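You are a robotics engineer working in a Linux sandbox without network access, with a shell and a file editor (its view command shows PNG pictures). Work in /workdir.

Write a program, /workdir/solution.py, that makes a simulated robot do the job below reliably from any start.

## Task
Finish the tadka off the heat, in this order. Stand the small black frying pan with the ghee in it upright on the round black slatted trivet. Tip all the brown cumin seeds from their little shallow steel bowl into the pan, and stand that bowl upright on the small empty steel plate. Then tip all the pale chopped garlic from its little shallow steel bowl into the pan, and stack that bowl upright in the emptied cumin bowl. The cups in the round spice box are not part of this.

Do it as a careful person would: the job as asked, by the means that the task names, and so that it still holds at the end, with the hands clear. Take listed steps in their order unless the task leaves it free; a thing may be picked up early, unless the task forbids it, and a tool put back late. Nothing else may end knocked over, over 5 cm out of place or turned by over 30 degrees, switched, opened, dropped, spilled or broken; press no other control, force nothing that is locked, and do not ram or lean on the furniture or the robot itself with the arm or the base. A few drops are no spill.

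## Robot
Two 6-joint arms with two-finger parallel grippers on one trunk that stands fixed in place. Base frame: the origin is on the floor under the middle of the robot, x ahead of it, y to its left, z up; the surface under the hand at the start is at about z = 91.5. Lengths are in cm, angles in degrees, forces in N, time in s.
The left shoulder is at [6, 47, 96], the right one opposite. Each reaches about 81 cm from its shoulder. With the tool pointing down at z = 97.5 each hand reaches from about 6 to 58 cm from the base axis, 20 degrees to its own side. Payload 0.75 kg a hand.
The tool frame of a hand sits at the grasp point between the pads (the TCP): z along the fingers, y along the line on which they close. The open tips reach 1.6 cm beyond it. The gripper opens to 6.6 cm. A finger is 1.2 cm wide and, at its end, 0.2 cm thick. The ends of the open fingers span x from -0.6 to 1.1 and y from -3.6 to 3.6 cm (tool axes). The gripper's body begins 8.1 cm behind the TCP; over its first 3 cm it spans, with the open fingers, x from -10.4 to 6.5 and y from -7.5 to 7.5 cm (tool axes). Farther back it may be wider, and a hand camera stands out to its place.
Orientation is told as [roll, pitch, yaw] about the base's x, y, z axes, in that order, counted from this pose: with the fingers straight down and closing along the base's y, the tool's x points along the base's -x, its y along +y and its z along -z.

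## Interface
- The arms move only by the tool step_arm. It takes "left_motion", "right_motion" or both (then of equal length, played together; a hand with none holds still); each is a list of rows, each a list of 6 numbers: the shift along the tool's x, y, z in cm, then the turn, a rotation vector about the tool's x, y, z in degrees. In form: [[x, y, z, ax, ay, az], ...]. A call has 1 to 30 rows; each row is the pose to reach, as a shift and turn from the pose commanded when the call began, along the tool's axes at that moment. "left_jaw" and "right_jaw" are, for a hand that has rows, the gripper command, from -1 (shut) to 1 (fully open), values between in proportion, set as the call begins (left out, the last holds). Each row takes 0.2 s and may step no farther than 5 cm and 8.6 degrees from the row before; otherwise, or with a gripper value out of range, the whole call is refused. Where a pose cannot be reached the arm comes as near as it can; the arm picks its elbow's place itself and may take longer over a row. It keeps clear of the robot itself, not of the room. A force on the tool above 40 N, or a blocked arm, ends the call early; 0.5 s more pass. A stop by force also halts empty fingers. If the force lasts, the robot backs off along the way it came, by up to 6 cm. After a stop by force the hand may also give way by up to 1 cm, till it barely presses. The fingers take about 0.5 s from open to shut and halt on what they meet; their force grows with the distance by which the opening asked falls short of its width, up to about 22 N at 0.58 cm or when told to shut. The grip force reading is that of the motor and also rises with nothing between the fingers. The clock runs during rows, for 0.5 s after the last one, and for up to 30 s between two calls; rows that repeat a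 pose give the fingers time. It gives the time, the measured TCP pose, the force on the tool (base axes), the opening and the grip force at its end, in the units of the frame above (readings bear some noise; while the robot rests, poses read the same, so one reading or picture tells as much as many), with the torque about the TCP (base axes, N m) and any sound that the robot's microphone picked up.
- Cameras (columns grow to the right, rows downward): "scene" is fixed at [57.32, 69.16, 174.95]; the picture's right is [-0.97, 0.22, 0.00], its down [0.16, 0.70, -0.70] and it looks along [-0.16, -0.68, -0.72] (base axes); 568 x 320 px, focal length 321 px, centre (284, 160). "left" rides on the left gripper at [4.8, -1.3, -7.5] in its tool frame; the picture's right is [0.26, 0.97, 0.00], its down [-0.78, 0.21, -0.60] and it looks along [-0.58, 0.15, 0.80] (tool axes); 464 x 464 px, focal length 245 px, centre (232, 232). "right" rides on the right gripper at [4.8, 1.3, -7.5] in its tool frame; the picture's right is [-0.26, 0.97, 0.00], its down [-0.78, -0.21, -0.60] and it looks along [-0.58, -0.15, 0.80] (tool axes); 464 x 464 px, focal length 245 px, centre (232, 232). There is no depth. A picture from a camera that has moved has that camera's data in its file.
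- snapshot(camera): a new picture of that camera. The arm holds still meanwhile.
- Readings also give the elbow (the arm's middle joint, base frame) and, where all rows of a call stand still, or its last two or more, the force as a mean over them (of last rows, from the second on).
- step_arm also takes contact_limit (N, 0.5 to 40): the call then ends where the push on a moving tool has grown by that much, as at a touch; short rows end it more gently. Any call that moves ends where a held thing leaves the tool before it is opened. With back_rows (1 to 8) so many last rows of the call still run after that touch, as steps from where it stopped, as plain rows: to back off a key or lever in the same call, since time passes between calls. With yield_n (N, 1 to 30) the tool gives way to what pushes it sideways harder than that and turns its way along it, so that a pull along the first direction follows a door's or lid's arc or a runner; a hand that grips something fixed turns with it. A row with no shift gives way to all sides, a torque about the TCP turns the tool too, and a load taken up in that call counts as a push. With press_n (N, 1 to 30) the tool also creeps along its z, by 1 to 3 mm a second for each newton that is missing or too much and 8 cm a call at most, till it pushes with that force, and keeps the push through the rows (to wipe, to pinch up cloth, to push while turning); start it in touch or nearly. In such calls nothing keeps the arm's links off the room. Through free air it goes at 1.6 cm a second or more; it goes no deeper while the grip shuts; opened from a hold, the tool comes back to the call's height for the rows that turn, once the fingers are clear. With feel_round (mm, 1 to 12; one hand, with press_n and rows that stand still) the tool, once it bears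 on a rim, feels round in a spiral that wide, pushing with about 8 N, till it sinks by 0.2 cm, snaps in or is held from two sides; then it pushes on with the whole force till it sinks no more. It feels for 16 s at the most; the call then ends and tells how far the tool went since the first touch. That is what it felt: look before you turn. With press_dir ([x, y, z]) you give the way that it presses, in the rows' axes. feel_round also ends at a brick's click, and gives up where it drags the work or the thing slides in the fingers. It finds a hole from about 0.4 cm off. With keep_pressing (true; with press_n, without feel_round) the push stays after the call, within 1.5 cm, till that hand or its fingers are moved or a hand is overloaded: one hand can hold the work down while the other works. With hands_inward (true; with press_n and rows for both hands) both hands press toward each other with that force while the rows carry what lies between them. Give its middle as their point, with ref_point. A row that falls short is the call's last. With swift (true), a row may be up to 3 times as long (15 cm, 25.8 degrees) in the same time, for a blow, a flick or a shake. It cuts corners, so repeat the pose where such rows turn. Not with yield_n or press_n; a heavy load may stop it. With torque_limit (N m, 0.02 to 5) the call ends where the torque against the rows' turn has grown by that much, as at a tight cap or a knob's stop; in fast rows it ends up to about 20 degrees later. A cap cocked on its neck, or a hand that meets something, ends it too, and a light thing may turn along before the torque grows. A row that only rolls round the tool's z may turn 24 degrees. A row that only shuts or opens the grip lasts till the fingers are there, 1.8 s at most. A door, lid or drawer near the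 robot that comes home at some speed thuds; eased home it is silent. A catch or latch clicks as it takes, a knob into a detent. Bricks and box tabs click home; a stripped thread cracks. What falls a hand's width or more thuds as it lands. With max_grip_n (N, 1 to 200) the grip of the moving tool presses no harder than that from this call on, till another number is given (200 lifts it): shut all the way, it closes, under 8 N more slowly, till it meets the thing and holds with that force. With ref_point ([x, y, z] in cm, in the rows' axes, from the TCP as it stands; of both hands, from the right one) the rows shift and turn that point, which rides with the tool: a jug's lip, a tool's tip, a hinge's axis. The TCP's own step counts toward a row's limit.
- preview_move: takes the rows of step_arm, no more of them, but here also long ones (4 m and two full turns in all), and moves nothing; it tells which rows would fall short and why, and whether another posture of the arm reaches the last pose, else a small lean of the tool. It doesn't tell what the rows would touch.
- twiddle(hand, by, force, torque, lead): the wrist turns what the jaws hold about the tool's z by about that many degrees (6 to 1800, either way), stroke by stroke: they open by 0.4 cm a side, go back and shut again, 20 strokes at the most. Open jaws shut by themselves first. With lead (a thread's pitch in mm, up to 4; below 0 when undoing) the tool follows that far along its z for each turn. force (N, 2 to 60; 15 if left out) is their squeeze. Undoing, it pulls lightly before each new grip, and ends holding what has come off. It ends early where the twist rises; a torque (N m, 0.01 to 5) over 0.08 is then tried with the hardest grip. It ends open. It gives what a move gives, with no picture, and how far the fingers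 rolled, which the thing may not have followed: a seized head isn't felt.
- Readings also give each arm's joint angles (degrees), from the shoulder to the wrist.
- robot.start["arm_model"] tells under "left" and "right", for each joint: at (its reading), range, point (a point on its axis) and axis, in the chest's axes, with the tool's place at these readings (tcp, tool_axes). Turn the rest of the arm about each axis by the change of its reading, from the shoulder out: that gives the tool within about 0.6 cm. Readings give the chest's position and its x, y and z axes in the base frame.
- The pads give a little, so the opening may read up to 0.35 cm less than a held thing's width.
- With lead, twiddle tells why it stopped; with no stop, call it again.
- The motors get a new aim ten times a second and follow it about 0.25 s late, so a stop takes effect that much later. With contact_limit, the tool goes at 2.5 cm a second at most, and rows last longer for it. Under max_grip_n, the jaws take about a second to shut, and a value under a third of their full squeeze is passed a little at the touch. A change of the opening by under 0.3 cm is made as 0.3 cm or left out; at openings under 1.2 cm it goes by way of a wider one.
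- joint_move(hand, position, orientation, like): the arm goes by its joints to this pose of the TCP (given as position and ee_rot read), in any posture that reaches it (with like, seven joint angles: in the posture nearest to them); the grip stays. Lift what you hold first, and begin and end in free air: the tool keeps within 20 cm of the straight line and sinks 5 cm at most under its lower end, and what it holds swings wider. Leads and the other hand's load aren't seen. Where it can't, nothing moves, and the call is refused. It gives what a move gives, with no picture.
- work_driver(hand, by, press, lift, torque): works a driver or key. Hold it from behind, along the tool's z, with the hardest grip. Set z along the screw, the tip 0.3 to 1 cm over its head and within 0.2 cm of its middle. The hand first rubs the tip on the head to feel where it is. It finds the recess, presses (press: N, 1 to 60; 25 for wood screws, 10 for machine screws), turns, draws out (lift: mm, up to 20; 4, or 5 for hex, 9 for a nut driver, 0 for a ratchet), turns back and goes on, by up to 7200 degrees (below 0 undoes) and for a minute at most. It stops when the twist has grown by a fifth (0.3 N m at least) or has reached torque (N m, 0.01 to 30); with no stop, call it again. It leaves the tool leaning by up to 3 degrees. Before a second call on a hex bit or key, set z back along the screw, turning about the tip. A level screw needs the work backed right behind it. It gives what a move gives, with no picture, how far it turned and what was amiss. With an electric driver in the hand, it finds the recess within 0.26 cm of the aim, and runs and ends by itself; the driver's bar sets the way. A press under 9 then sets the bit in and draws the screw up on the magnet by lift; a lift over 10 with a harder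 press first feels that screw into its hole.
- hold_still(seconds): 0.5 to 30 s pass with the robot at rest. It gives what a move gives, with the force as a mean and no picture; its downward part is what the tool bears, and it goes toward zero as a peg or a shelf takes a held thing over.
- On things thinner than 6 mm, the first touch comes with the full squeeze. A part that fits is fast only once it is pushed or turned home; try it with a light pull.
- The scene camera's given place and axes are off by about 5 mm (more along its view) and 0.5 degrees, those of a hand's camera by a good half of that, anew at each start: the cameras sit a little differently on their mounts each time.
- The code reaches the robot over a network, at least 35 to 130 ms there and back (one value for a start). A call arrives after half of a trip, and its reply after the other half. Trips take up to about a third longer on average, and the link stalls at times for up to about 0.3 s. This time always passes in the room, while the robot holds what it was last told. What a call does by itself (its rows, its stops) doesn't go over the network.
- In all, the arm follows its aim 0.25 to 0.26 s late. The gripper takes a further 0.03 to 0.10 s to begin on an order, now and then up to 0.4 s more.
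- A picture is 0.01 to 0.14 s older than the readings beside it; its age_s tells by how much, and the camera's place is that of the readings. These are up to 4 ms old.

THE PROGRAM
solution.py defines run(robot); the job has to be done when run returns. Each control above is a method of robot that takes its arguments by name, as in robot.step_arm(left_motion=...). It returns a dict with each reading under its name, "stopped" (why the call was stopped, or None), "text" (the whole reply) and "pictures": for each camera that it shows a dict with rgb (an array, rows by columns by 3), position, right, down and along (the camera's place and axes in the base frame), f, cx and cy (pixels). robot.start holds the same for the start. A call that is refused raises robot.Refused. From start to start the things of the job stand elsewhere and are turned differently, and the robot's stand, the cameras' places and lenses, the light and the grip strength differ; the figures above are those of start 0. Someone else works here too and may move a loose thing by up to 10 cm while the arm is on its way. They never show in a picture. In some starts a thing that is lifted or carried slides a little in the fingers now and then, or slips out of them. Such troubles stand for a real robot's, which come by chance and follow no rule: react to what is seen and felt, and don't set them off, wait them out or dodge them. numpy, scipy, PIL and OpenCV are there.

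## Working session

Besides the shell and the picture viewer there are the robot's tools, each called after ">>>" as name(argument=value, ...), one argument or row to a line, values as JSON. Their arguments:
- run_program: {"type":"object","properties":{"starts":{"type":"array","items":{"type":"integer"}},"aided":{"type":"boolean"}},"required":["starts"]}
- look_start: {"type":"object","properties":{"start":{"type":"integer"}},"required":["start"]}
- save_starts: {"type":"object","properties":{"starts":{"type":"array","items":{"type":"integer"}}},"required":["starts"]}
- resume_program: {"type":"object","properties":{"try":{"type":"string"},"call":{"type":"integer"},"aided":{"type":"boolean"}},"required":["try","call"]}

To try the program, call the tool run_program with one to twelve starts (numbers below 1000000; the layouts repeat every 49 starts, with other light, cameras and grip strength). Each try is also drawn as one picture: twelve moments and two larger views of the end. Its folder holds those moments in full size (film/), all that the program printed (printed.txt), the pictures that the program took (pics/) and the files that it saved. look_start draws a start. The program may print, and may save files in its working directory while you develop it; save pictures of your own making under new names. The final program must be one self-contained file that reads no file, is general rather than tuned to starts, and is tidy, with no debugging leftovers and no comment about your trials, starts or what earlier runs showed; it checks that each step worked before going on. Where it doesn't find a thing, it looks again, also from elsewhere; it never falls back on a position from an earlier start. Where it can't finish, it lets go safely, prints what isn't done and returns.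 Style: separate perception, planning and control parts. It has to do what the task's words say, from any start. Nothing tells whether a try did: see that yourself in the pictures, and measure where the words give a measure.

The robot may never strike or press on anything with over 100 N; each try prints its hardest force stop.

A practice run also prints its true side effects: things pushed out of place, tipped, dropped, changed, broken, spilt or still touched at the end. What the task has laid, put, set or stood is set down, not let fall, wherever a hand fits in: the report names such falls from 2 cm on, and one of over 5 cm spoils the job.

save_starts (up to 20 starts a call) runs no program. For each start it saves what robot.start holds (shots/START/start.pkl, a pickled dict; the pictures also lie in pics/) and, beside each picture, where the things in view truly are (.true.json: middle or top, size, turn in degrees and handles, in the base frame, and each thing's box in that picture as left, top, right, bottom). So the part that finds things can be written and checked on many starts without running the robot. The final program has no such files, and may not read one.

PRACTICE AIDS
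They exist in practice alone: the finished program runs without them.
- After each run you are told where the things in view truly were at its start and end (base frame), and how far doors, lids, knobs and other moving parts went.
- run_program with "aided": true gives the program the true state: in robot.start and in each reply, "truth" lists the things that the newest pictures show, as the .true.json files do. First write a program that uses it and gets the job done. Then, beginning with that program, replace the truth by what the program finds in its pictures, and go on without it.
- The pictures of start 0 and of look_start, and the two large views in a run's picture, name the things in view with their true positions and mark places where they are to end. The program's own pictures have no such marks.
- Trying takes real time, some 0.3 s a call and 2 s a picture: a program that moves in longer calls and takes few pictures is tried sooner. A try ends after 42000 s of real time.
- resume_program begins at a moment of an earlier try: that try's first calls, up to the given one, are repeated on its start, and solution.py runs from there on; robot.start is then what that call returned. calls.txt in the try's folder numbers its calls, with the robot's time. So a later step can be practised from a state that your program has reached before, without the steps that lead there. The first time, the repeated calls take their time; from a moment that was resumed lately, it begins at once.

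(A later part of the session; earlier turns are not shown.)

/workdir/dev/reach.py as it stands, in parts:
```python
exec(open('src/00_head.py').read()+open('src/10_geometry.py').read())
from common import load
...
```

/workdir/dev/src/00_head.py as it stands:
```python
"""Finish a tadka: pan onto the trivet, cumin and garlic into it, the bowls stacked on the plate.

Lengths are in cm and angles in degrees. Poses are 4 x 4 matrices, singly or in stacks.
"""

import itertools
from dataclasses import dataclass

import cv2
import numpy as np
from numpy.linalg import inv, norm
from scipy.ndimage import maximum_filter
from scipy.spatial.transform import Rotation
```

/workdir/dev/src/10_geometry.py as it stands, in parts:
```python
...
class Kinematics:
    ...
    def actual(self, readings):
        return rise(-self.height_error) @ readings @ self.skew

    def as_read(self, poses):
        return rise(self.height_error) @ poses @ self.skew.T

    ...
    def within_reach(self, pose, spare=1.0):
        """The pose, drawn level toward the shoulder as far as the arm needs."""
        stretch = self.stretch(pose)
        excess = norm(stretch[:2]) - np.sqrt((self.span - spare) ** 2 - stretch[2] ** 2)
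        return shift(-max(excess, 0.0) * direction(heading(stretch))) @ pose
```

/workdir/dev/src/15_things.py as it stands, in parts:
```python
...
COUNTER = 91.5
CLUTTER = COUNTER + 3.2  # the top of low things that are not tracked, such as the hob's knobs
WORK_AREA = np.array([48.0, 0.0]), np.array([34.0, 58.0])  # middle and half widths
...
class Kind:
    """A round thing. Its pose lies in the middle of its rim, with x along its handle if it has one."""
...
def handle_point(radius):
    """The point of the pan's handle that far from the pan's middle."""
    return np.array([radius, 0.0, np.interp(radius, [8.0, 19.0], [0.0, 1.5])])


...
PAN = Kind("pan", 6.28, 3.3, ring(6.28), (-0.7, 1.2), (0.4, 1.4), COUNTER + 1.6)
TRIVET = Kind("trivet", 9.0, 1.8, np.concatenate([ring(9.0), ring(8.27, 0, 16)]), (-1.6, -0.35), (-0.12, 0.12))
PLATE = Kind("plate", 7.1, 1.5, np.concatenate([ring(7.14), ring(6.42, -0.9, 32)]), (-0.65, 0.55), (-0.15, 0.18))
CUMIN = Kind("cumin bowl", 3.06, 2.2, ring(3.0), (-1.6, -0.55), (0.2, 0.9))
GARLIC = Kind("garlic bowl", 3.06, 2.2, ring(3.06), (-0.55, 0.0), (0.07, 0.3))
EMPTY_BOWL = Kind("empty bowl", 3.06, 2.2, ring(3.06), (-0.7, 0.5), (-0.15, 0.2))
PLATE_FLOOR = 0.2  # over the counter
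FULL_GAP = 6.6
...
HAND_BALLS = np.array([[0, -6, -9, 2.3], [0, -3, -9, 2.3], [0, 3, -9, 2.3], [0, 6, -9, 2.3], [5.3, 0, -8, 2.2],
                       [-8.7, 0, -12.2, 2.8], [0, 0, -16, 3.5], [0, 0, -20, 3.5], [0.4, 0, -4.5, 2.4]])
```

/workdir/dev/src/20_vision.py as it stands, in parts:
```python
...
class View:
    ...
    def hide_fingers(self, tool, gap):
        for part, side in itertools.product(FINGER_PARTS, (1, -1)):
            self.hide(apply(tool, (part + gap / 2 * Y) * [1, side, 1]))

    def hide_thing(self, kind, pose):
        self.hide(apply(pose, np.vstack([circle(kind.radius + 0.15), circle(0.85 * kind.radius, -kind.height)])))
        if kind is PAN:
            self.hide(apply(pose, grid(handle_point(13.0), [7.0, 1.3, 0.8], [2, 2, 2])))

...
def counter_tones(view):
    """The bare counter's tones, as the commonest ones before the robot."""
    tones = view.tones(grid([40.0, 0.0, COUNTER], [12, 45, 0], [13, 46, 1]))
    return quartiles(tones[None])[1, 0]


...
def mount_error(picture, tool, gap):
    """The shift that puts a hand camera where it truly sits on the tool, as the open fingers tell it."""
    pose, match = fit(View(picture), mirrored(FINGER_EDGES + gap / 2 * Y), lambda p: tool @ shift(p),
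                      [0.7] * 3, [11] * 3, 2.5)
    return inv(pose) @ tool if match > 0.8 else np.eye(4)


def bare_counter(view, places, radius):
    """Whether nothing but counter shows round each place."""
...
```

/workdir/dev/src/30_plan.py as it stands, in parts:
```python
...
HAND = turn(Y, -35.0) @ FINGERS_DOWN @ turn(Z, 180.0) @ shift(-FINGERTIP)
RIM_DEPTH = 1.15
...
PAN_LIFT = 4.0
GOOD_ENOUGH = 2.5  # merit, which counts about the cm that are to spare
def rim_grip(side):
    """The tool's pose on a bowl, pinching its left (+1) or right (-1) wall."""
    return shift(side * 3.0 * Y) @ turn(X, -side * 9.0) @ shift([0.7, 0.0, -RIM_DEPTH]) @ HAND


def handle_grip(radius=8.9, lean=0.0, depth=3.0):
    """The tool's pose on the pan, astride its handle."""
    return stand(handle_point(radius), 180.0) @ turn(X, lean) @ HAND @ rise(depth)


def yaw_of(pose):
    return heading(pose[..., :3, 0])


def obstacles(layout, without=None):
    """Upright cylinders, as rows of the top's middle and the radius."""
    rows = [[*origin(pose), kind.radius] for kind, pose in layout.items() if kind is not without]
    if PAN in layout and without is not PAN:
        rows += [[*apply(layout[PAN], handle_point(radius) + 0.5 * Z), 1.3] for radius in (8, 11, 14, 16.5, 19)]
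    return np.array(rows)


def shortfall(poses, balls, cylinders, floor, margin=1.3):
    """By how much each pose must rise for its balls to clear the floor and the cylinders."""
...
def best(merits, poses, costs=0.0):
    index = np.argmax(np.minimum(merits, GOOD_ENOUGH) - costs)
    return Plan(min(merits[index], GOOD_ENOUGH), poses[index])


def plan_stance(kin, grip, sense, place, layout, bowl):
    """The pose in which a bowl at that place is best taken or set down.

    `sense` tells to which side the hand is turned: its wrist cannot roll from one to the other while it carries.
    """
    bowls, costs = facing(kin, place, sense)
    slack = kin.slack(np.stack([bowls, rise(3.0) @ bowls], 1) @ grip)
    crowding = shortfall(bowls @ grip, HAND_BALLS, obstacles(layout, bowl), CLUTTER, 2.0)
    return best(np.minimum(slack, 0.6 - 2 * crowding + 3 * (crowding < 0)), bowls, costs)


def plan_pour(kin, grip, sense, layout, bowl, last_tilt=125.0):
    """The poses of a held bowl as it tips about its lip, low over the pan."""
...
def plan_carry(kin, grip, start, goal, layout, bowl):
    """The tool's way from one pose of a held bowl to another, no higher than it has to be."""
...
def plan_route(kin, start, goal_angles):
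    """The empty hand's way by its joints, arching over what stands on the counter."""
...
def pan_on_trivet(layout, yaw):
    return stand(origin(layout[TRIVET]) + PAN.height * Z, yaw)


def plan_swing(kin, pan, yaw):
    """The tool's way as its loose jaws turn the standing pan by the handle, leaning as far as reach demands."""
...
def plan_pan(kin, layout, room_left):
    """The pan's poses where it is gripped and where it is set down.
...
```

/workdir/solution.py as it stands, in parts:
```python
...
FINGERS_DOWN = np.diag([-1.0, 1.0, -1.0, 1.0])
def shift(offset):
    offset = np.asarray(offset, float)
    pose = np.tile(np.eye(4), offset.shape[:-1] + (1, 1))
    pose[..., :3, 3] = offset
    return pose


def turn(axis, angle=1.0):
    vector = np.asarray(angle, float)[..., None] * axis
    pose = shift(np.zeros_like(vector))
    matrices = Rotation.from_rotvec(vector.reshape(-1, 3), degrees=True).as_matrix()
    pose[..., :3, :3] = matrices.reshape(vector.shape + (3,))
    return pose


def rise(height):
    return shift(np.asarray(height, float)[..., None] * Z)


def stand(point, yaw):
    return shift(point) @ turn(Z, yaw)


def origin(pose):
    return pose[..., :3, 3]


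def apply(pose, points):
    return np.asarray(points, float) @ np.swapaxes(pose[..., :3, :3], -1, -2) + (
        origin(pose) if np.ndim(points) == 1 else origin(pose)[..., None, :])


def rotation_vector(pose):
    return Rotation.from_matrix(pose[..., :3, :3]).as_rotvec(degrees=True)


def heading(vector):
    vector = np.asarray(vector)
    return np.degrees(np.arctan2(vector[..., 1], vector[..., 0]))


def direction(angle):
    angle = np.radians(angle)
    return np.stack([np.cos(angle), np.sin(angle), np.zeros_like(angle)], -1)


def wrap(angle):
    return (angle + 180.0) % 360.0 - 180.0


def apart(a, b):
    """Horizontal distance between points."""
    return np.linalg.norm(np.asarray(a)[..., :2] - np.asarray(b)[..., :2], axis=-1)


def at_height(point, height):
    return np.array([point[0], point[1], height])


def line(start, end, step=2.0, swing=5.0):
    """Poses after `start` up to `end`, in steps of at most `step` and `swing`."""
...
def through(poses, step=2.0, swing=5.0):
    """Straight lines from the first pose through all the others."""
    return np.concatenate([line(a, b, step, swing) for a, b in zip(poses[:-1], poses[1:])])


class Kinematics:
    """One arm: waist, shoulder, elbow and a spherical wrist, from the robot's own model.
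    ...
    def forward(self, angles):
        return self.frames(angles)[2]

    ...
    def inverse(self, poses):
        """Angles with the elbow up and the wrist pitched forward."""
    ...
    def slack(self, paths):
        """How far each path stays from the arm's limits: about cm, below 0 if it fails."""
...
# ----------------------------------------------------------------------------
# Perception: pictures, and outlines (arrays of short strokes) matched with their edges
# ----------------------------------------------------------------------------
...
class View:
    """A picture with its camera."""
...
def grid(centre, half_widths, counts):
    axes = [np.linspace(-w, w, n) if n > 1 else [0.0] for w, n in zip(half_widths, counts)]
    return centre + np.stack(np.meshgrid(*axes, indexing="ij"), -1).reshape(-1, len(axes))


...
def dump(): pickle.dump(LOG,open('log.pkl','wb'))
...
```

```bash
cd /workdir/dev; python - <<'E'
s=open('src/30_plan.py').read()
s=s.replace('''    crowding = shortfall(bowls @ grip, HAND_BALLS, obstacles(layout, bowl), CLUTTER, 2.0)
    return best(np.minimum(slack, 0.6 - 2 * crowding + 3 * (crowding < 0)), bowls, costs)
''','''    cylinders = obstacles(layout, bowl)
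    tall = cylinders[(cylinders[:, 2] > place[2] + 1.5) & (apart(cylinders, place) > cylinders[:, 3] - bowl.radius)]
    room = (apart(tall, place) - tall[:, 3]).min(initial=99.0) - bowl.radius - 1.0
    crowding = np.maximum(shortfall(bowls @ grip, HAND_BALLS, cylinders, CLUTTER, 2.5), 0.0)
    return best(np.minimum(np.minimum(slack, room), GOOD_ENOUGH - 1.5 * crowding), bowls, costs)
''')
s+='''def relay_places(view, layout, bowl):
    """Places on the bare counter where a bowl can be left for the other hand, and the room round each."""
    places = grid(at_height(WORK_AREA[0], COUNTER), [WORK_AREA[1][0], 24.0, 0.0], [29, 21, 1])
    cylinders = obstacles(layout, bowl)
    room = (apart(places[:, None], cylinders) - cylinders[:, 3]).min(1) - bowl.radius
    free = (room > 1.5) & bare_counter(view, places, bowl.radius + 1.5)
    places, room = places[free], np.minimum(room[free], 5.0)
    return places + bowl.height * Z, room + 2.0 * bare_counter(view, places, bowl.radius + 3.5)


'''
open('src/30_plan.py','w').write(s)
s=open('src/15_things.py').read()
s=s.replace('''TRIVET = Kind(''','''PAN_RIM = replace(PAN, warmth=(0.25, 1.4))
TRIVET = Kind(''')
open('src/15_things.py','w').write(s)
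s=open('src/00_head.py').read().replace("import dataclass","import dataclass, replace"); open('src/00_head.py','w').write(s)
E
cat > src/40_arm.py <<'E'
# ----------------------------------------------------------------------------
# Control: one arm
# ----------------------------------------------------------------------------

JOINT_LAG = np.array([0.15, 0.97, 0.45, 0.25, 0.22, 0.2])  # by how much friction holds each joint back


class Setback(Exception):
    """Something did not work out; the step can be tried again."""


class Arm:
    """Follows tool paths, leading the joints by their friction and allowing for their sag."""

    def __init__(self, robot, side):
        self.robot, self.side = robot, side
        self.kin = Kinematics(robot.start["arm_model"][side], np.array(robot.start["chest position"]))
        self.read(robot.start)
        self.aim, self.lead = self.reading, np.zeros(6)
        self.mount = mount_error(robot.start["pictures"][side], self.reading, self.gap)
        self.skew_doubt = 4.0 ** 2 * np.eye(3)
        self.bowl_grip = rim_grip(1 if side == "right" else -1)

    @property
    def pose(self):
        return self.kin.actual(self.reading)

    def read(self, reply):
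        turned = Rotation.from_euler("xyz", reply[self.side + "_ee_rot"], degrees=True).as_rotvec(degrees=True)
        self.reading = shift(reply[self.side + "_position"]) @ turn(turned) @ FINGERS_DOWN
        self.gap = reply[self.side + "_finger_gap"]

    def view(self):
        view = View(self.robot.snapshot(camera=self.side)["pictures"][self.side],
                    self.pose @ self.mount @ inv(self.reading))
        view.hide_fingers(self.pose, self.gap)
        return view

    def learn_skew(self, *sightings):
        """Corrects the tool's orientation so that two sightings of one thing agree.

        Each is the tool's pose as read, and the thing's place in the tool's frame.
        """
        (first, a), (second, b) = [(self.kin.actual(reading), place) for reading, place in sightings]
        miss = apply(second, b) - apply(first, a)
        if norm(miss) > 0.2 * norm(b - a) + 0.3:
            return
        effect = np.radians(second[:3, :3] @ np.cross(np.eye(3), b) - first[:3, :3] @ np.cross(np.eye(3), a))
        noise = np.diag([0.12, 0.12, 0.4]) ** 2
        gain = self.skew_doubt @ effect.T @ inv(effect @ self.skew_doubt @ effect.T + noise)
        self.kin.skew = self.kin.skew @ turn(gain @ miss)
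        self.skew_doubt = (np.eye(3) - gain @ effect) @ self.skew_doubt + 0.8 ** 2 * np.eye(3)

    def commands(self, path):
        """The poses to command so that the tool follows the path, and the joints' lead at each."""
        kin, aim = self.kin, self.kin.actual(self.aim)
        before = kin.inverse(self.pose)
        waist, led = before[0], kin.forward(before + self.lead)
        sag, twist = origin(aim) - origin(led), rotation_vector(aim @ inv(led))
        lead, poses, leads = self.lead, [self.aim], []
        for angles in kin.inverse(path):
            lead = np.clip(lead + 8 * JOINT_LAG * (angles - before), -JOINT_LAG, JOINT_LAG)
            before, led, swung = angles, kin.forward(angles + lead), turn(Z, angles[0] - waist)
            pose = turn(apply(swung, twist)) @ led
            pose[:3, 3] = origin(led) + apply(swung, sag)
            steps = line(poses[-1], kin.as_read(kin.within_reach(pose, 0.1)), 4.8, 8.3)
            poses.extend(steps)
            leads.extend([lead] * len(steps))
        return np.array(poses[1:]), leads

    def send(self, poses, **options):
        """One call of step_arm. Returns why it stopped early, or None."""
        local = inv(self.aim) @ poses
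        rows = np.hstack([origin(local), rotation_vector(local)]).round(4).tolist()
        reply = self.robot.step_arm(**{self.side + "_motion": rows}, **options)
        self.read(reply)
        if not reply["stopped"]:
            self.aim = poses[-1]
        elif "row's line" in reply["stopped"]:
            self.aim = poses[np.argmin(norm(origin(poses) - origin(self.reading), axis=1))]
        else:
            self.aim, self.lead = self.reading, np.zeros(6)
        return reply["stopped"]

    def follow(self, path, **options):
        """Returns whether the path was run to its end. Only a move that feels for a touch may end early."""
        poses, leads = self.commands(path)
        for part in np.array_split(np.arange(len(poses)), (len(poses) + 29) // 30):
            self.lead = leads[part[-1]]
            stopped = self.send(poses[part], **options)
            if stopped and "contact_limit" not in options:
                raise Setback(f"the {self.side} arm was stopped: {stopped}")
            if stopped:
                return False
        return True

    def move(self, goal, step=1.5, **options):
        return self.follow(line(self.pose, goal, step), **options)

    def settle(self, goal, tolerance=0.2, step=1.5):
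        """Moves to the goal, and corrects until the readings agree with it."""
        for _ in range(3):
            if norm(origin(goal) - origin(self.pose)) > tolerance:
                self.move(goal, step)

    def lift(self, height, step=1.0):
        self.move(self.kin.within_reach(rise(height) @ self.pose), step)

    def travel(self, angles):
        """Takes the empty hand there, first up out of whatever it is among."""
        if np.abs(angles - self.kin.inverse(self.pose)).max() > 3.0:
            if origin(self.pose)[2] < COUNTER + 9.0:
                self.lift(COUNTER + 10.0 - origin(self.pose)[2])
            self.follow(plan_route(self.kin, self.pose, angles))

    def jaws(self, gap):
        self.send(np.array([self.aim] * 3), **{self.side + "_jaw": 2 * gap / FULL_GAP - 1})


E
cat > src/50_job.py <<'E'
# ----------------------------------------------------------------------------
# Control: the job
# ----------------------------------------------------------------------------

WORKABLE = 0.8  # the least merit of a plan that is chosen freely
RIM_OPENING = 2.4
NESTED = 0.6  # by how much a stacked bowl's rim stands over the lower one's


@dataclass
class Load:
    """A thing in a hand."""

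    arm: Arm
    kind: Kind
    grip: np.ndarray  # the tool's pose in the thing's frame
    source: np.ndarray  # the pose that it was taken from
    sense: int = 0

    @property
    def pose(self):
        return self.arm.pose @ inv(self.grip)


class Cook:
    def __init__(self, robot):
        self.robot = robot
        self.arms = [Arm(robot, "left"), Arm(robot, "right")]
        self.holds = list(itertools.product(self.arms, (1, -1)))
        self.layout, self.lost = {}, {PAN, TRIVET, PLATE, CUMIN, GARLIC}
        self.emptied = set()
        self.load = None
        self.scene_bias, self.scene_places = np.zeros(3), {}

    # Looking

    def appearance(self, kind):
        return EMPTY_BOWL if kind in self.emptied else kind

    def others(self, kind):
        """Where the things stand that this one could be taken for."""
        held = self.load.kind if self.load else None
        return [origin(pose) for other, pose in self.layout.items()
                if other not in (kind, held, *self.lost) and abs(other.radius - kind.radius) < 1.0]

    def scene_view(self):
        return View(self.robot.snapshot(camera="scene")["pictures"]["scene"], shift(-self.scene_bias))

    def viewpoints(self):
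        """Views of the work area, from ever more places."""
        self.park()
        yield self.scene_view(), True
        for y, arm in itertools.product((26.0, 0.0), self.arms):
            place = np.array([30.0, y * np.sign(arm.kin.shoulder[1]), COUNTER + 24.0])
            self.park(but=arm)
            arm.travel(arm.kin.inverse(stand(place, heading(place - arm.kin.shoulder) + 20.0) @ HAND))
            yield arm.view(), False
        for arm in self.arms:
            arm.travel(arm.kin.home + [60.0 * np.sign(arm.kin.shoulder[1]), 0, 0, 0, 0, 0])
        yield self.scene_view(), True

    def survey(self):
        """Finds the things whose place is not known."""
        views = self.viewpoints()
        while self.lost:
            view, from_scene = next(views, (None, False))
            if view is None:
                raise Setback("not found: " + ", ".join(kind.name for kind in self.lost))
            for kind in [kind for kind in (PAN, TRIVET, PLATE, CUMIN, GARLIC) if kind in self.lost]:
                pose = find(view, self.appearance(kind), at_height(WORK_AREA[0], kind.top), [*WORK_AREA[1], 0.0],
                            self.others(kind), counter_tones(view))
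                if pose is not None:
                    self.layout[kind] = pose
                    self.lost.remove(kind)
                    if from_scene:
                        self.scene_places[kind] = origin(pose) + self.scene_bias

    def learn_scene_bias(self, kind):
        """Shifts what only the scene camera has seen by its error on a thing that a hand has now seen."""
        if kind in self.scene_places:
            change = (self.scene_places.pop(kind) - origin(self.layout[kind]) - self.scene_bias) * [1, 1, 0]
            if norm(change) < 4.0:
                change *= 0.4 if self.scene_bias.any() else 0.8
                self.scene_bias = self.scene_bias + change
                for other in self.scene_places:
                    self.layout[other] = shift(-change) @ self.layout[other]

    def hand_view(self, arm):
        """A view from that hand. If it holds something, that is measured anew and left out of the view."""
        view, load = arm.view(), self.load
        if load:
            pose = find_in_grip(view, self.appearance(load.kind), arm.pose, load.pose)
            if pose is not None:
                load.grip = inv(pose) @ arm.pose
            view.hide_thing(load.kind, load.pose)
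        return view

    def sight(self, view, kind, look=None):
        """Finds a thing in a hand's view. Returns how far it is from where it was thought to be."""
        before = self.layout[kind]
        for spread in ([2.0, 2.0, 1.3], [12.0, 12.0, 1.8]):
            pose = find(view, look or self.appearance(kind), origin(before), spread, self.others(kind))
            if pose is not None:
                self.layout[kind] = pose if kind is PAN and not look else stand(origin(pose), yaw_of(before))
                return apart(origin(pose), origin(before))
        self.lost.add(kind)
        raise Setback(f"the {kind.name} is not where it was")

    def inspect(self, arm, kind, tool_pose, heights):
        """Comes down over a thing in stages, finds it at each, and so learns the hand's errors.

        `tool_pose` gives, from the layout as it then is, the pose that the heights count from.
        """
        self.park(but=arm)
        if arm.gap < FULL_GAP - 0.3:
            arm.jaws(FULL_GAP)
        for _ in range(3):
            sightings = []
            for height in heights:
                goal = arm.kin.within_reach(rise(height) @ tool_pose())
                if not sightings:
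                    arm.travel(arm.kin.inverse(goal))
                arm.settle(goal, 0.5)
                moved = self.sight(arm.view(), kind)
                sightings.append((arm.reading, apply(inv(arm.pose), origin(self.layout[kind]))))
                if moved > 4.0:
                    break
            else:
                break
        else:
            raise Setback(f"the {kind.name} does not stay in one place")
        arm.learn_skew(*sightings[-2:])
        height_error = apply(arm.pose, sightings[-1][1])[2] - kind.top
        if kind is not PAN and abs(height_error) < 1.4:
            arm.kin.height_error += height_error
        self.layout[kind] = stand(apply(arm.pose, sightings[-1][1]), yaw_of(self.layout[kind]))
        self.learn_scene_bias(kind)

    def look_down_on(self, arm, kind, sense, heights):
        def tool_pose():
            place = origin(self.layout[kind])
            return stand(place, heading(place - arm.kin.shoulder) + sense * 25.0) @ shift(-3.0 * X) @ HAND

        self.inspect(arm, kind, tool_pose, heights)

    # Holding and letting go

    def park(self, but=None):
        for arm in self.arms:
            if arm is not but:
                arm.travel(arm.kin.home)

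    def check_load(self):
        """Raises if the hand has lost what it held."""
        load = self.load
        if load.arm.gap < (0.9 if load.kind is PAN else 0.1):
            self.load = None
            place = origin(load.pose)
            self.layout[load.kind] = stand(at_height(place, load.kind.top), yaw_of(load.pose))
            raise Setback(f"the {load.kind.name} is not in the hand")

    def carry(self, goal):
        """Takes the load to a pose in free air."""
        load = self.load
        if load.kind is PAN:
            path = line(load.pose, goal, 1.5, 3.0) @ load.grip
        else:
            path = plan_carry(load.arm.kin, load.grip, load.pose, goal, self.layout, load.kind)
        load.arm.follow(path)
        self.check_load()
        load.arm.settle(goal @ load.grip, 0.3)

    def set_down(self, pose, push=0.15):
        """Lowers the load to that pose or until it bears, lets go and lifts the hand away."""
        load, arm = self.load, self.load.arm
        goal = rise(-push) @ pose @ load.grip
        arm.settle(rise(1.0) @ goal, 0.15, 0.6)
        for limit in (6.0, 9.0, 12.0):
            ended = arm.move(goal, 0.25, contact_limit=limit)
            self.check_load()
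            if origin(arm.pose)[2] - origin(goal)[2] < (0.25 if ended else 0.8):
                break
        self.layout[load.kind] = stand(at_height(origin(load.pose), origin(pose)[2]), yaw_of(pose))
        arm.jaws(5.0 if load.kind is PAN else RIM_OPENING)
        self.load = None
        arm.lift(5.0, 0.7)

    def recover(self):
        """Puts back whatever is still held, and gets the hands free."""
        if self.load:
            self.check_load()
            self.carry(rise(PAN_LIFT if self.load.kind is PAN else 2.5) @ self.load.source)
            self.set_down(self.load.source)
        for arm in self.arms:
            if arm.gap < 2.2:
                arm.jaws(arm.gap + 2.0)

    # The pan

    def room_left(self, yaw):
        """The merit of fetching and tipping the bowls when the handle on the trivet points that way."""
        layout = {**self.layout, PAN: pan_on_trivet(self.layout, yaw)}
        merits = [max(self.stance(hold, origin(layout[bowl]), bowl, layout).merit for hold in self.holds)
                  for bowl in (CUMIN, GARLIC)]
        return min(*merits, max(plan_pour(arm.kin, arm.bowl_grip, sense, layout, GARLIC).merit
                                for arm, sense in self.holds))

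    def move_pan(self):
        arm = min(self.arms, key=lambda a: apart(a.kin.shoulder, apply(self.layout[PAN], handle_point(19.0))))
        self.look_down_on(arm, TRIVET, -1, (16.0, 7.0))
        toward = heading(arm.kin.shoulder - origin(self.layout[TRIVET]))
        room_left = {yaw: self.room_left(yaw) for yaw in toward + np.arange(-100.0, 101.0, 10.0)}

        def plan():
            """The swing that the handle needs, if any, the tool's first pose, and where the pan is to stand."""
            start, goal = plan_pan(arm.kin, self.layout, room_left).poses
            if abs(wrap(yaw_of(start) - yaw_of(self.layout[PAN]))) < 1.0:
                return None, start @ handle_grip(), goal
            swing = plan_swing(arm.kin, self.layout[PAN], yaw_of(start)).poses
            return swing, swing[0], goal

        for _ in range(4):
            self.inspect(arm, PAN, lambda: plan()[1], (13.0, 5.0))
            swing, first, goal = plan()
            arm.jaws(5.0)
            arm.settle(arm.kin.within_reach(rise(4.0) @ first), 0.4)
            arm.settle(first, 0.2, 0.7)
            if swing is None:
                break
            arm.jaws(3.4)
            arm.follow(swing)
            arm.jaws(5.0)
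            self.layout[PAN] = arm.pose @ inv(handle_grip(11.5, 0.0, 2.4))
            arm.lift(6.0)
        else:
            raise Setback("the pan's handle is out of reach")
        arm.jaws(0.0)
        self.load = Load(arm, PAN, inv(self.layout[PAN]) @ arm.pose, self.layout[PAN])
        self.check_load()
        self.carry(rise(PAN_LIFT) @ self.layout[PAN])
        level_grip = self.load.grip
        self.hand_view(arm)
        self.load.grip = level_grip
        for _ in range(3):
            self.carry(rise(PAN_LIFT) @ pan_on_trivet(self.layout, yaw_of(goal)))
            moved = self.sight(self.hand_view(arm), TRIVET)
            self.load.grip = level_grip
            if moved < 2.0:
                break
        self.set_down(pan_on_trivet(self.layout, yaw_of(goal)))
        arm.jaws(FULL_GAP)
        arm.move(arm.kin.within_reach(rise(11.0) @ self.layout[PAN] @ handle_grip(6.0)))
        view = arm.view()
        self.sight(view, PAN)
        view.hide_thing(PAN, self.layout[PAN])
        self.sight(view, TRIVET)
        if apart(origin(self.layout[PAN]), origin(self.layout[TRIVET])) > 2.5:
            raise Setback("the pan does not stand on the middle of the trivet")

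    # The bowls

    def stance(self, hold, place, bowl, layout=None):
        arm, sense = hold
        return plan_stance(arm.kin, arm.bowl_grip, sense, place, layout or self.layout, bowl)

    def take(self, hold, bowl):
        arm, sense = hold

        def stance():
            plan = self.stance(hold, origin(self.layout[bowl]), bowl)
            if plan.merit < -0.5:
                raise Setback(f"the {bowl.name} is out of the {arm.side} hand's reach")
            return plan.poses

        self.inspect(arm, bowl, lambda: stance() @ shift(-2.5 * X) @ arm.bowl_grip, (14.0, 4.5))
        pose = stance()
        arm.jaws(RIM_OPENING)
        arm.settle(rise(2.5) @ pose @ arm.bowl_grip, 0.2, 1.0)
        arm.settle(pose @ arm.bowl_grip, 0.12, 0.6)
        arm.jaws(0.0)
        self.load = Load(arm, bowl, arm.bowl_grip, pose, sense)
        self.check_load()
        arm.lift(2.2, 0.6)
        self.check_load()
        self.hand_view(arm)

    def plan_relay(self, bowl, givers, takers):
        """The place on the counter, and the holds, by which a bowl best goes from one hand to the other.

        `givers` and `takers` map holds to the merit of what they have to do before and after.
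        """
        start, options = origin(self.load.pose if self.load else self.layout[bowl]), []
        for place, room in zip(*relay_places(self.counter_view, self.layout, bowl)):
            merits = {hold: self.stance(hold, place, bowl).merit for hold in self.holds}
            giver, taker = (max(group, key=lambda h: min(group[h], merits[h])) for group in (givers, takers))
            merit = min(givers[giver], merits[giver], merits[taker], takers[taker])
            if merit > 0:
                options.append((merit + 0.3 * room - 0.02 * apart(place, start), place, giver, taker))
        if not options:
            raise Setback(f"no place to pass the {bowl.name} on")
        return max(options, key=lambda option: option[0])[1:]

    def fetch(self, bowl, use, then=lambda hold: 0.0):
        """Gets a bowl into a hand that can do with it what `use` rates; `then` rates what follows."""
        uses = {hold: use(hold) for hold in self.holds}
        if self.load:
            givers = {(self.load.arm, self.load.sense): GOOD_ENOUGH}
        else:
            givers = {hold: self.stance(hold, origin(self.layout[bowl]), bowl).merit for hold in self.holds}
        uses = {hold: merit - 0.4 * (then(hold) < WORKABLE) for hold, merit in uses.items()}
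        hold = max(givers, key=lambda h: min(givers[h], uses[h]))
        if min(givers[hold], uses[hold]) < min(WORKABLE, max(uses.values()), max(givers.values())):
            place, giver, hold = self.plan_relay(bowl, givers, uses)
            if not self.load:
                self.take(giver, bowl)
            pose = self.stance(giver, place, bowl).poses
            self.carry(rise(2.0) @ pose)
            self.hand_view(giver[0])
            self.set_down(pose)
        if not self.load:
            self.take(hold, bowl)

    def resting_place(self, target):
        """Where a bowl's rim will be when it stands on the plate or in the other bowl."""
        return origin(self.layout[target]) + Z * (PLATE_FLOOR - PLATE.height + CUMIN.height if target is PLATE else NESTED)

    def tip(self, bowl, target):
        self.fetch(bowl, lambda h: plan_pour(h[0].kin, h[0].bowl_grip, h[1], self.layout, bowl).merit,
                   lambda h: self.stance(h, self.resting_place(target), bowl).merit)
        load, arm = self.load, self.load.arm

        def plan():
            return plan_pour(arm.kin, load.grip, load.sense, self.layout, bowl).poses

        for _ in range(3):
            self.carry(plan()[0])
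            if self.sight(self.hand_view(arm), PAN, PAN_RIM) < 2.5:
                break
        poses = plan()
        arm.settle(poses[0] @ load.grip, 0.3)
        arm.follow(through(poses, 2.0, 5.0) @ load.grip)
        self.check_load()
        self.emptied.add(bowl)
        arm.view()
        arm.follow(through(poses[::-1], 2.0, 7.0) @ load.grip)
        self.check_load()

    def put(self, bowl, target):
        def stance(hold):
            return self.stance(hold, self.resting_place(target), bowl)

        self.fetch(bowl, lambda hold: stance(hold).merit)
        load, arm = self.load, self.load.arm
        hold, offset = (arm, load.sense), np.zeros(3)
        clearance = 3.0 if target is PLATE else 2.6
        if target is not PLATE:
            aside = shift([-5.0, -4.0 * np.sign(origin(load.grip)[1]), clearance + 0.4])
            for _ in range(3):
                self.carry(stance(hold).poses @ aside)
                view = self.hand_view(arm)
                moved = self.sight(view, target)
                self.sight(view, PLATE)
                if moved < 1.5:
                    break
            offset = origin(self.layout[target]) - origin(self.layout[PLATE])
        for _ in range(4):
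            self.carry(rise(clearance) @ stance(hold).poses)
            moved = self.sight(self.hand_view(arm), PLATE)
            self.layout[target] = shift(offset) @ self.layout[PLATE]
            if moved < 1.0:
                break
        if target is PLATE:
            self.set_down(stance(hold).poses)
        else:
            self.set_down(rise(RIM_DEPTH + 0.45 - NESTED) @ stance(hold).poses, 0.0)
        arm.jaws(FULL_GAP)
        arm.move(arm.kin.within_reach(rise(5.5) @ stance(hold).poses @ shift(-2.5 * X) @ arm.bowl_grip))
        arm.view()

    def attempt(self, step):
        for _ in range(3):
            try:
                self.survey()
                return step() or True
            except Setback as setback:
                print(setback)
                try:
                    self.recover()
                except Setback as setback:
                    print(setback)
        return False


def run(robot):
    cook = Cook(robot)
    cook.counter_view = cook.scene_view()
    steps = [("stand the pan on the trivet", cook.move_pan),
             ("tip the cumin into the pan", lambda: cook.tip(CUMIN, PLATE)),
             ("stand the cumin bowl on the plate", lambda: cook.put(CUMIN, PLATE)),
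             ("tip the garlic into the pan", lambda: cook.tip(GARLIC, CUMIN)),
             ("stack the garlic bowl in the cumin bowl", lambda: cook.put(GARLIC, CUMIN))]
    while steps and cook.attempt(steps[0][1]):
        steps.pop(0)
    cook.park()
    for name, _ in steps:
        print("Not done:", name)
E
cat > hook.py <<'E'


# ---- development hook ----
import pickle, time, traceback
LOG=[]; OUT=open('dev.txt','w'); DEPTH=[0]; TRUTH={}; NOW=[0]
np.set_printoptions(precision=2,suppress=True,linewidth=200)
def say(*a): print(' '*DEPTH[0],*a,file=OUT,flush=True)
TN={'pan':'small frying pan','trivet':'trivet','plate':'chilli plate','cumin bowl':'cumin bowl','garlic bowl':'garlic bowl'}
def tplace(kind):
    t=TRUTH.get(TN.get(kind.name))
    if not t: return None
    c=np.array(t['centre'])
    if kind.name=='pan': c=c-6.65*direction(t['yaw']); c[2]+=.7
    else: c[2]+=kind.height/2
    return c
def short(a):
    if isinstance(a,Kind): return a.name
    if isinstance(a,Arm): return a.side
    if isinstance(a,tuple): return '('+','.join(map(short,a))+')'
    if isinstance(a,np.ndarray) and a.shape==(4,4): return '%s@%.0f'%(origin(a).round(1),yaw_of(a))
    return '' if callable(a) or isinstance(a,(View,dict)) else str(a)
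def trace(cls,name,after=None):
    f=getattr(cls,name)
    def g(s,*a,**k):
        say('%.0f'%NOW[0],name,*map(short,a)); DEPTH[0]+=1
        try:
            r=f(s,*a,**k)
            if after: after(s,r,*a)
            return r
        except Setback as e: say('!!',e); raise
        finally: DEPTH[0]-=1
    setattr(cls,name,g)
def tsay(k):
    t=TRUTH.get(TN.get(k.name)); return 'true %s yaw %s tilt %s'%(tplace(k),t['yaw'],t['tilt']) if t else ''
for n in('move_pan','tip','put','take','recover'): trace(Cook,n)
trace(Cook,'set_down',lambda s,r,*a:say([k.name+' '+tsay(k) for k in(PAN,CUMIN,GARLIC)]) if TRUTH else 0)
trace(Cook,'inspect',lambda s,r,arm,k,*a:say('=',short(s.layout[k]),'skew',rotation_vector(arm.kin.skew).round(1),'h %.2f'%arm.kin.height_error,'bias',s.scene_bias[:2]))
trace(Cook,'plan_relay',lambda s,r,*a:say(r[0],short(r[1]),short(r[2])))
_sight=Cook.sight
def sight(s,view,kind,*a,**k):
    r=_sight(s,view,kind,*a,**k); say('sight #%d'%view.no,kind.name,short(s.layout[kind]),'moved %.1f'%r,tsay(kind)); return r
Cook.sight=sight
_find=find
def find(view,kind,*a,**k):
    p=_find(view,kind,*a,**k); LOG[view.no]['fits'].append((kind.name,p,a[:2]))
    if p is None: say('none #%d'%view.no,kind.name,a[0],a[1])
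    return p
_fig=find_in_grip
def find_in_grip(view,kind,tool,expected,*a):
    p=_fig(view,kind,tool,expected,*a); LOG[view.no]['fits'].append((kind.name,p,(tool,expected))); L=COOK[0].load
    if p is None: say('grip #%d none'%view.no)
    else:
        d=(handle_grip() if kind is PAN else L.arm.bowl_grip)@inv(tool)@p
        say('grip #%d'%view.no,origin(d),rotation_vector(d).round(1),'gap',L.arm.gap,'at',origin(p),'tilt %.0f'%np.degrees(np.arccos(min(p[2,2],1))),tsay(L.kind))
    return p
_vi=View.__init__
def vi(s,picture,correction=np.eye(4)):
    _vi(s,picture,correction); s.no=len(LOG); LOG.append(dict(picture=picture,correction=correction,fits=[],hidden=s.hidden,truth=dict(TRUTH),t=NOW[0]))
View.__init__=vi
_av=Arm.view
def av(s):
    v=_av(s); LOG[v.no].update(tool=s.pose,gap=s.gap,side=s.side,hidden=v.hidden.copy()); return v
Arm.view=av
_follow=Arm.follow
def follow(s,path,**k):
    r=_follow(s,path,**k); e=origin(s.pose)-origin(path[-1]); sl=s.kin.slack(path)
    if norm(e)>1.0 or sl<0 or k: say('.',s.side[0],origin(path[-1]).round(1),'err',e,'slack %.1f'%sl,k or '',r)
    return r
Arm.follow=follow
COOK=[]; _ci=Cook.__init__
def ci(s,r): COOK.append(s); _ci(s,r)
Cook.__init__=ci
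class Spy:
    def __init__(s,r): s.r=r; s.start=r.start; s.Refused=r.Refused; s.note(r.start)
    def note(s,o):
        TRUTH.update({t['name']:t for t in o.get('truth',[])}); NOW[0]=o.get('time_s',NOW[0])
        x=[l for l in o['text'].split('\n') if not l.startswith(('left_','right_','chest','time','picture','Pic')) and 'allow a turn' not in l] if 'time_s' in o and o is not s.start else []
        if x or o.get('stopped'): say('>>',o.get('stopped'),[l[:200] for l in x if not o.get('stopped') or o['stopped'] not in l])
        return o
    def __getattr__(s,n): return lambda *a,**k: s.note(getattr(s.r,n)(*a,**k))
_run=run
def run(robot):
    try: _run(Spy(robot))
    except Exception: say(traceback.format_exc()); print(traceback.format_exc()[-400:])
    for a in COOK[0].arms: say(a.side,'mount',origin(a.mount))
    pickle.dump(LOG,open('log.pkl','wb'))
E
cat > build.sh <<'E'
#!/bin/bash
# build.sh [clean]: solution.py from src (with the dev hook unless clean)
cd /workdir/dev; if [ "$1" = clean ]; then cat src/*.py > ../solution.py; else cat src/*.py hook.py > ../solution.py; fi; python -m py_compile ../solution.py && rm -rf ../__pycache__
E
chmod +x build.sh; ./build.sh; python p1.py | cut -c1-110 | awk 'NR%2==0'
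```

```text
 2 pan 2.3 120> 70 sw 2.5 |  2.5  2.5(100)  2.3,  2.5  2.3( 99)  2.3, |  2.3  1.5( 99) -8.1,  2.3  2.5(102) -4
 6 pan 2.5 108> 90 sw 2.5 |  2.5  2.5(100)  2.3,  2.5  2.2( 99)  2.3, |  2.5  2.2( 99) -15.3,  2.5  2.5(100) -
10 pan 2.5 136>130 sw 2.4 |  2.5 -7.6(100)  2.3,  2.5 -9.0( 99)  2.3, |  2.5  2.5( 99) -2.1,  2.5  2.5(100)  1
14 pan 2.0  96>100 sw 1.6 |  2.5  2.5(100)  2.3,  2.5  0.1( 99)  2.3, |  2.5  2.4( 99)  2.3,  2.5  2.5(100)  2
18 pan 2.0  96>100 sw 1.6 |  2.5  1.5(100)  2.3,  2.5 -0.6( 99)  2.3, | -1.7  2.5( 99) -1.5,  2.4  2.5(100)  2
20 pan 2.5  96> 70 sw 1.8 |  2.5 -5.3(100)  2.3,  2.5 -6.8( 99)  2.3, |  2.5  2.5( 99)  2.3,  2.5  1.7(102)  2
24 pan 2.5 136>120 sw 2.4 |  2.5  0.6(100)  2.3,  2.5 -1.1( 99)  2.3, | -2.4  2.5( 99) -4.6,  2.5  2.5(100) -1
26 pan 2.5 120>120 sw 2.5 |  2.5 -0.1(100)  2.3,  2.5 -3.5( 99)  2.3, | -1.8  2.5( 99) -4.0,  2.5  2.5(100) -0
30 pan 2.5 108> 60 sw 2.5 |  2.5  2.5(100)  2.3,  2.5  2.5( 99)  2.3, |  2.5  2.5( 99) -12.9,  2.5  2.5(101) -
34 pan 1.1  96> 60 sw 0.9 |  2.5  2.5(100)  2.3,  2.5  2.5( 99)  2.3, |  2.5  2.5( 99) -5.9,  2.5  2.5(101) -2
38 pan 2.5 108>110 sw 2.5 |  2.5  2.5(100)  2.3,  2.5  2.5( 99)  2.3, | -0.9  2.2( 99) -11.7,  2.5  2.5(100) -
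0.20517921447753906
```

>>> run_program(
  starts=[0],
  aided=true,
)

```text
start 0: the program ran to its end; ended at 307 s after 184 calls; force stops 1, the hardest at 40 N; side effects: none; picture: runs/011_start0/film.png
truly, at the start (base frame, cm): small frying pan middle [67.2, 19.3, 95.7], turned 96.0 degrees; trivet middle [40.5, 5.9, 92.4], turned -65.0 degrees; cumin bowl middle [46.4, -38.7, 92.6], turned -86.0 degrees; chilli plate middle [34.5, -25.7, 92.3], turned 80.0 degrees; garlic bowl middle [39.8, 36.5, 92.6], turned 4.0 degrees; front left knob middle [58.1, 42.2, 93.2], turned to 0.0 degrees (shut 0.0, open 180.0); back left knob middle [58.1, 35.7, 93.2], turned to 0.0 degrees (shut 0.0, open 180.0); garam masala cup middle [61.8, -55.1, 93.7], turned -90.0 degrees; back right knob middle [58.1, 29.2, 93.2], turned to 0.0 degrees (shut 0.0, open 180.0); measuring teaspoon middle [62.0, -37.1, 91.7], turned -152.0 degrees; quarter teaspoon middle [61.0, -32.1, 91.6], turned -158.0 degrees; ground coriander cup middle [66.1, -50.4, 93.7], turned -90.0 degrees; salt cup middle [63.7, -61.2, 93.7], turned -90.0 degrees; top right drawer unit pan drawer middle [50.1, -53.0, 77.8], slid to 0.0 (shut 0.0, open 47.5); front right knob middle [58.1, 22.7, 93.2], turned to 0.0 degrees (shut 0.0, open 180.0)
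truly, at the end (base frame, cm): small frying pan middle [36.6, 12.0, 95.8], turned 122.0 degrees; trivet middle [40.5, 5.9, 92.4], turned -65.0 degrees; cumin bowl middle [33.8, -25.6, 93.0], turned -52.0 degrees; chilli plate middle [34.5, -25.7, 92.3], turned 80.0 degrees; garlic bowl middle [33.7, -25.8, 94.8], turned -104.0 degrees; front left knob middle [58.1, 42.2, 93.2], turned to 0.0 degrees (shut 0.0, open 180.0); back left knob middle [58.1, 35.7, 93.2], turned to 0.0 degrees (shut 0.0, open 180.0); garam masala cup middle [61.8, -55.1, 93.7], turned -90.0 degrees; back right knob middle [58.1, 29.2, 93.2], turned to 0.0 degrees (shut 0.0, open 180.0); measuring teaspoon middle [62.0, -37.1, 91.7], turned -152.0 degrees; quarter teaspoon middle [61.0, -32.1, 91.6], turned -158.0 degrees; ground coriander cup middle [66.1, -50.4, 93.7], turned -90.0 degrees; salt cup middle [63.7, -61.2, 93.7], turned -90.0 degrees; top right drawer unit pan drawer middle [50.1, -53.0, 77.8], slid to 0.0 (shut 0.0, open 47.5); front right knob middle [58.1, 22.7, 93.2], turned to 0.0 degrees (shut 0.0, open 180.0); spare spice cup middle [68.0, -56.5, 93.7], turned -90.0 degrees
truly, parts that move: front left knob turns from 0 (shut) to 180 (open) degrees: 0 at the start, 0 to 0 on the way, 0 at the end; back left knob turns from 0 (shut) to 180 (open) degrees: 0 at the start, 0 to 0 on the way, 0 at the end; back right knob turns from 0 (shut) to 180 (open) degrees: 0 at the start, 0 to 0 on the way, 0 at the end; top right drawer unit pan drawer slides from 0 (shut) to 475 (open) mm: 0 at the start, 0 to 0 on the way, 0 at the end; front right knob turns from 0 (shut) to 180 (open) degrees: 0 at the start, 0 to 0 on the way, 0 at the end; front right coil turns from 0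 (shut) to 100 (open) degrees: -0 at the start, -0 to -0 on the way, -0 at the end; back right coil turns from 0 (shut) to 100 (open) degrees: -0 at the start, -0 to -0 on the way, -0 at the end; front left coil turns from 0 (shut) to 100 (open) degrees: -0 at the start, -0 to -0 on the way, -0 at the end
the left arm was stopped: stopped in row 14 (left hand): the force on the tool passed its limit at 40 N (the readings are from after the stop); the commanded pose is now the measured one
the garlic bowl is not in the hand
```

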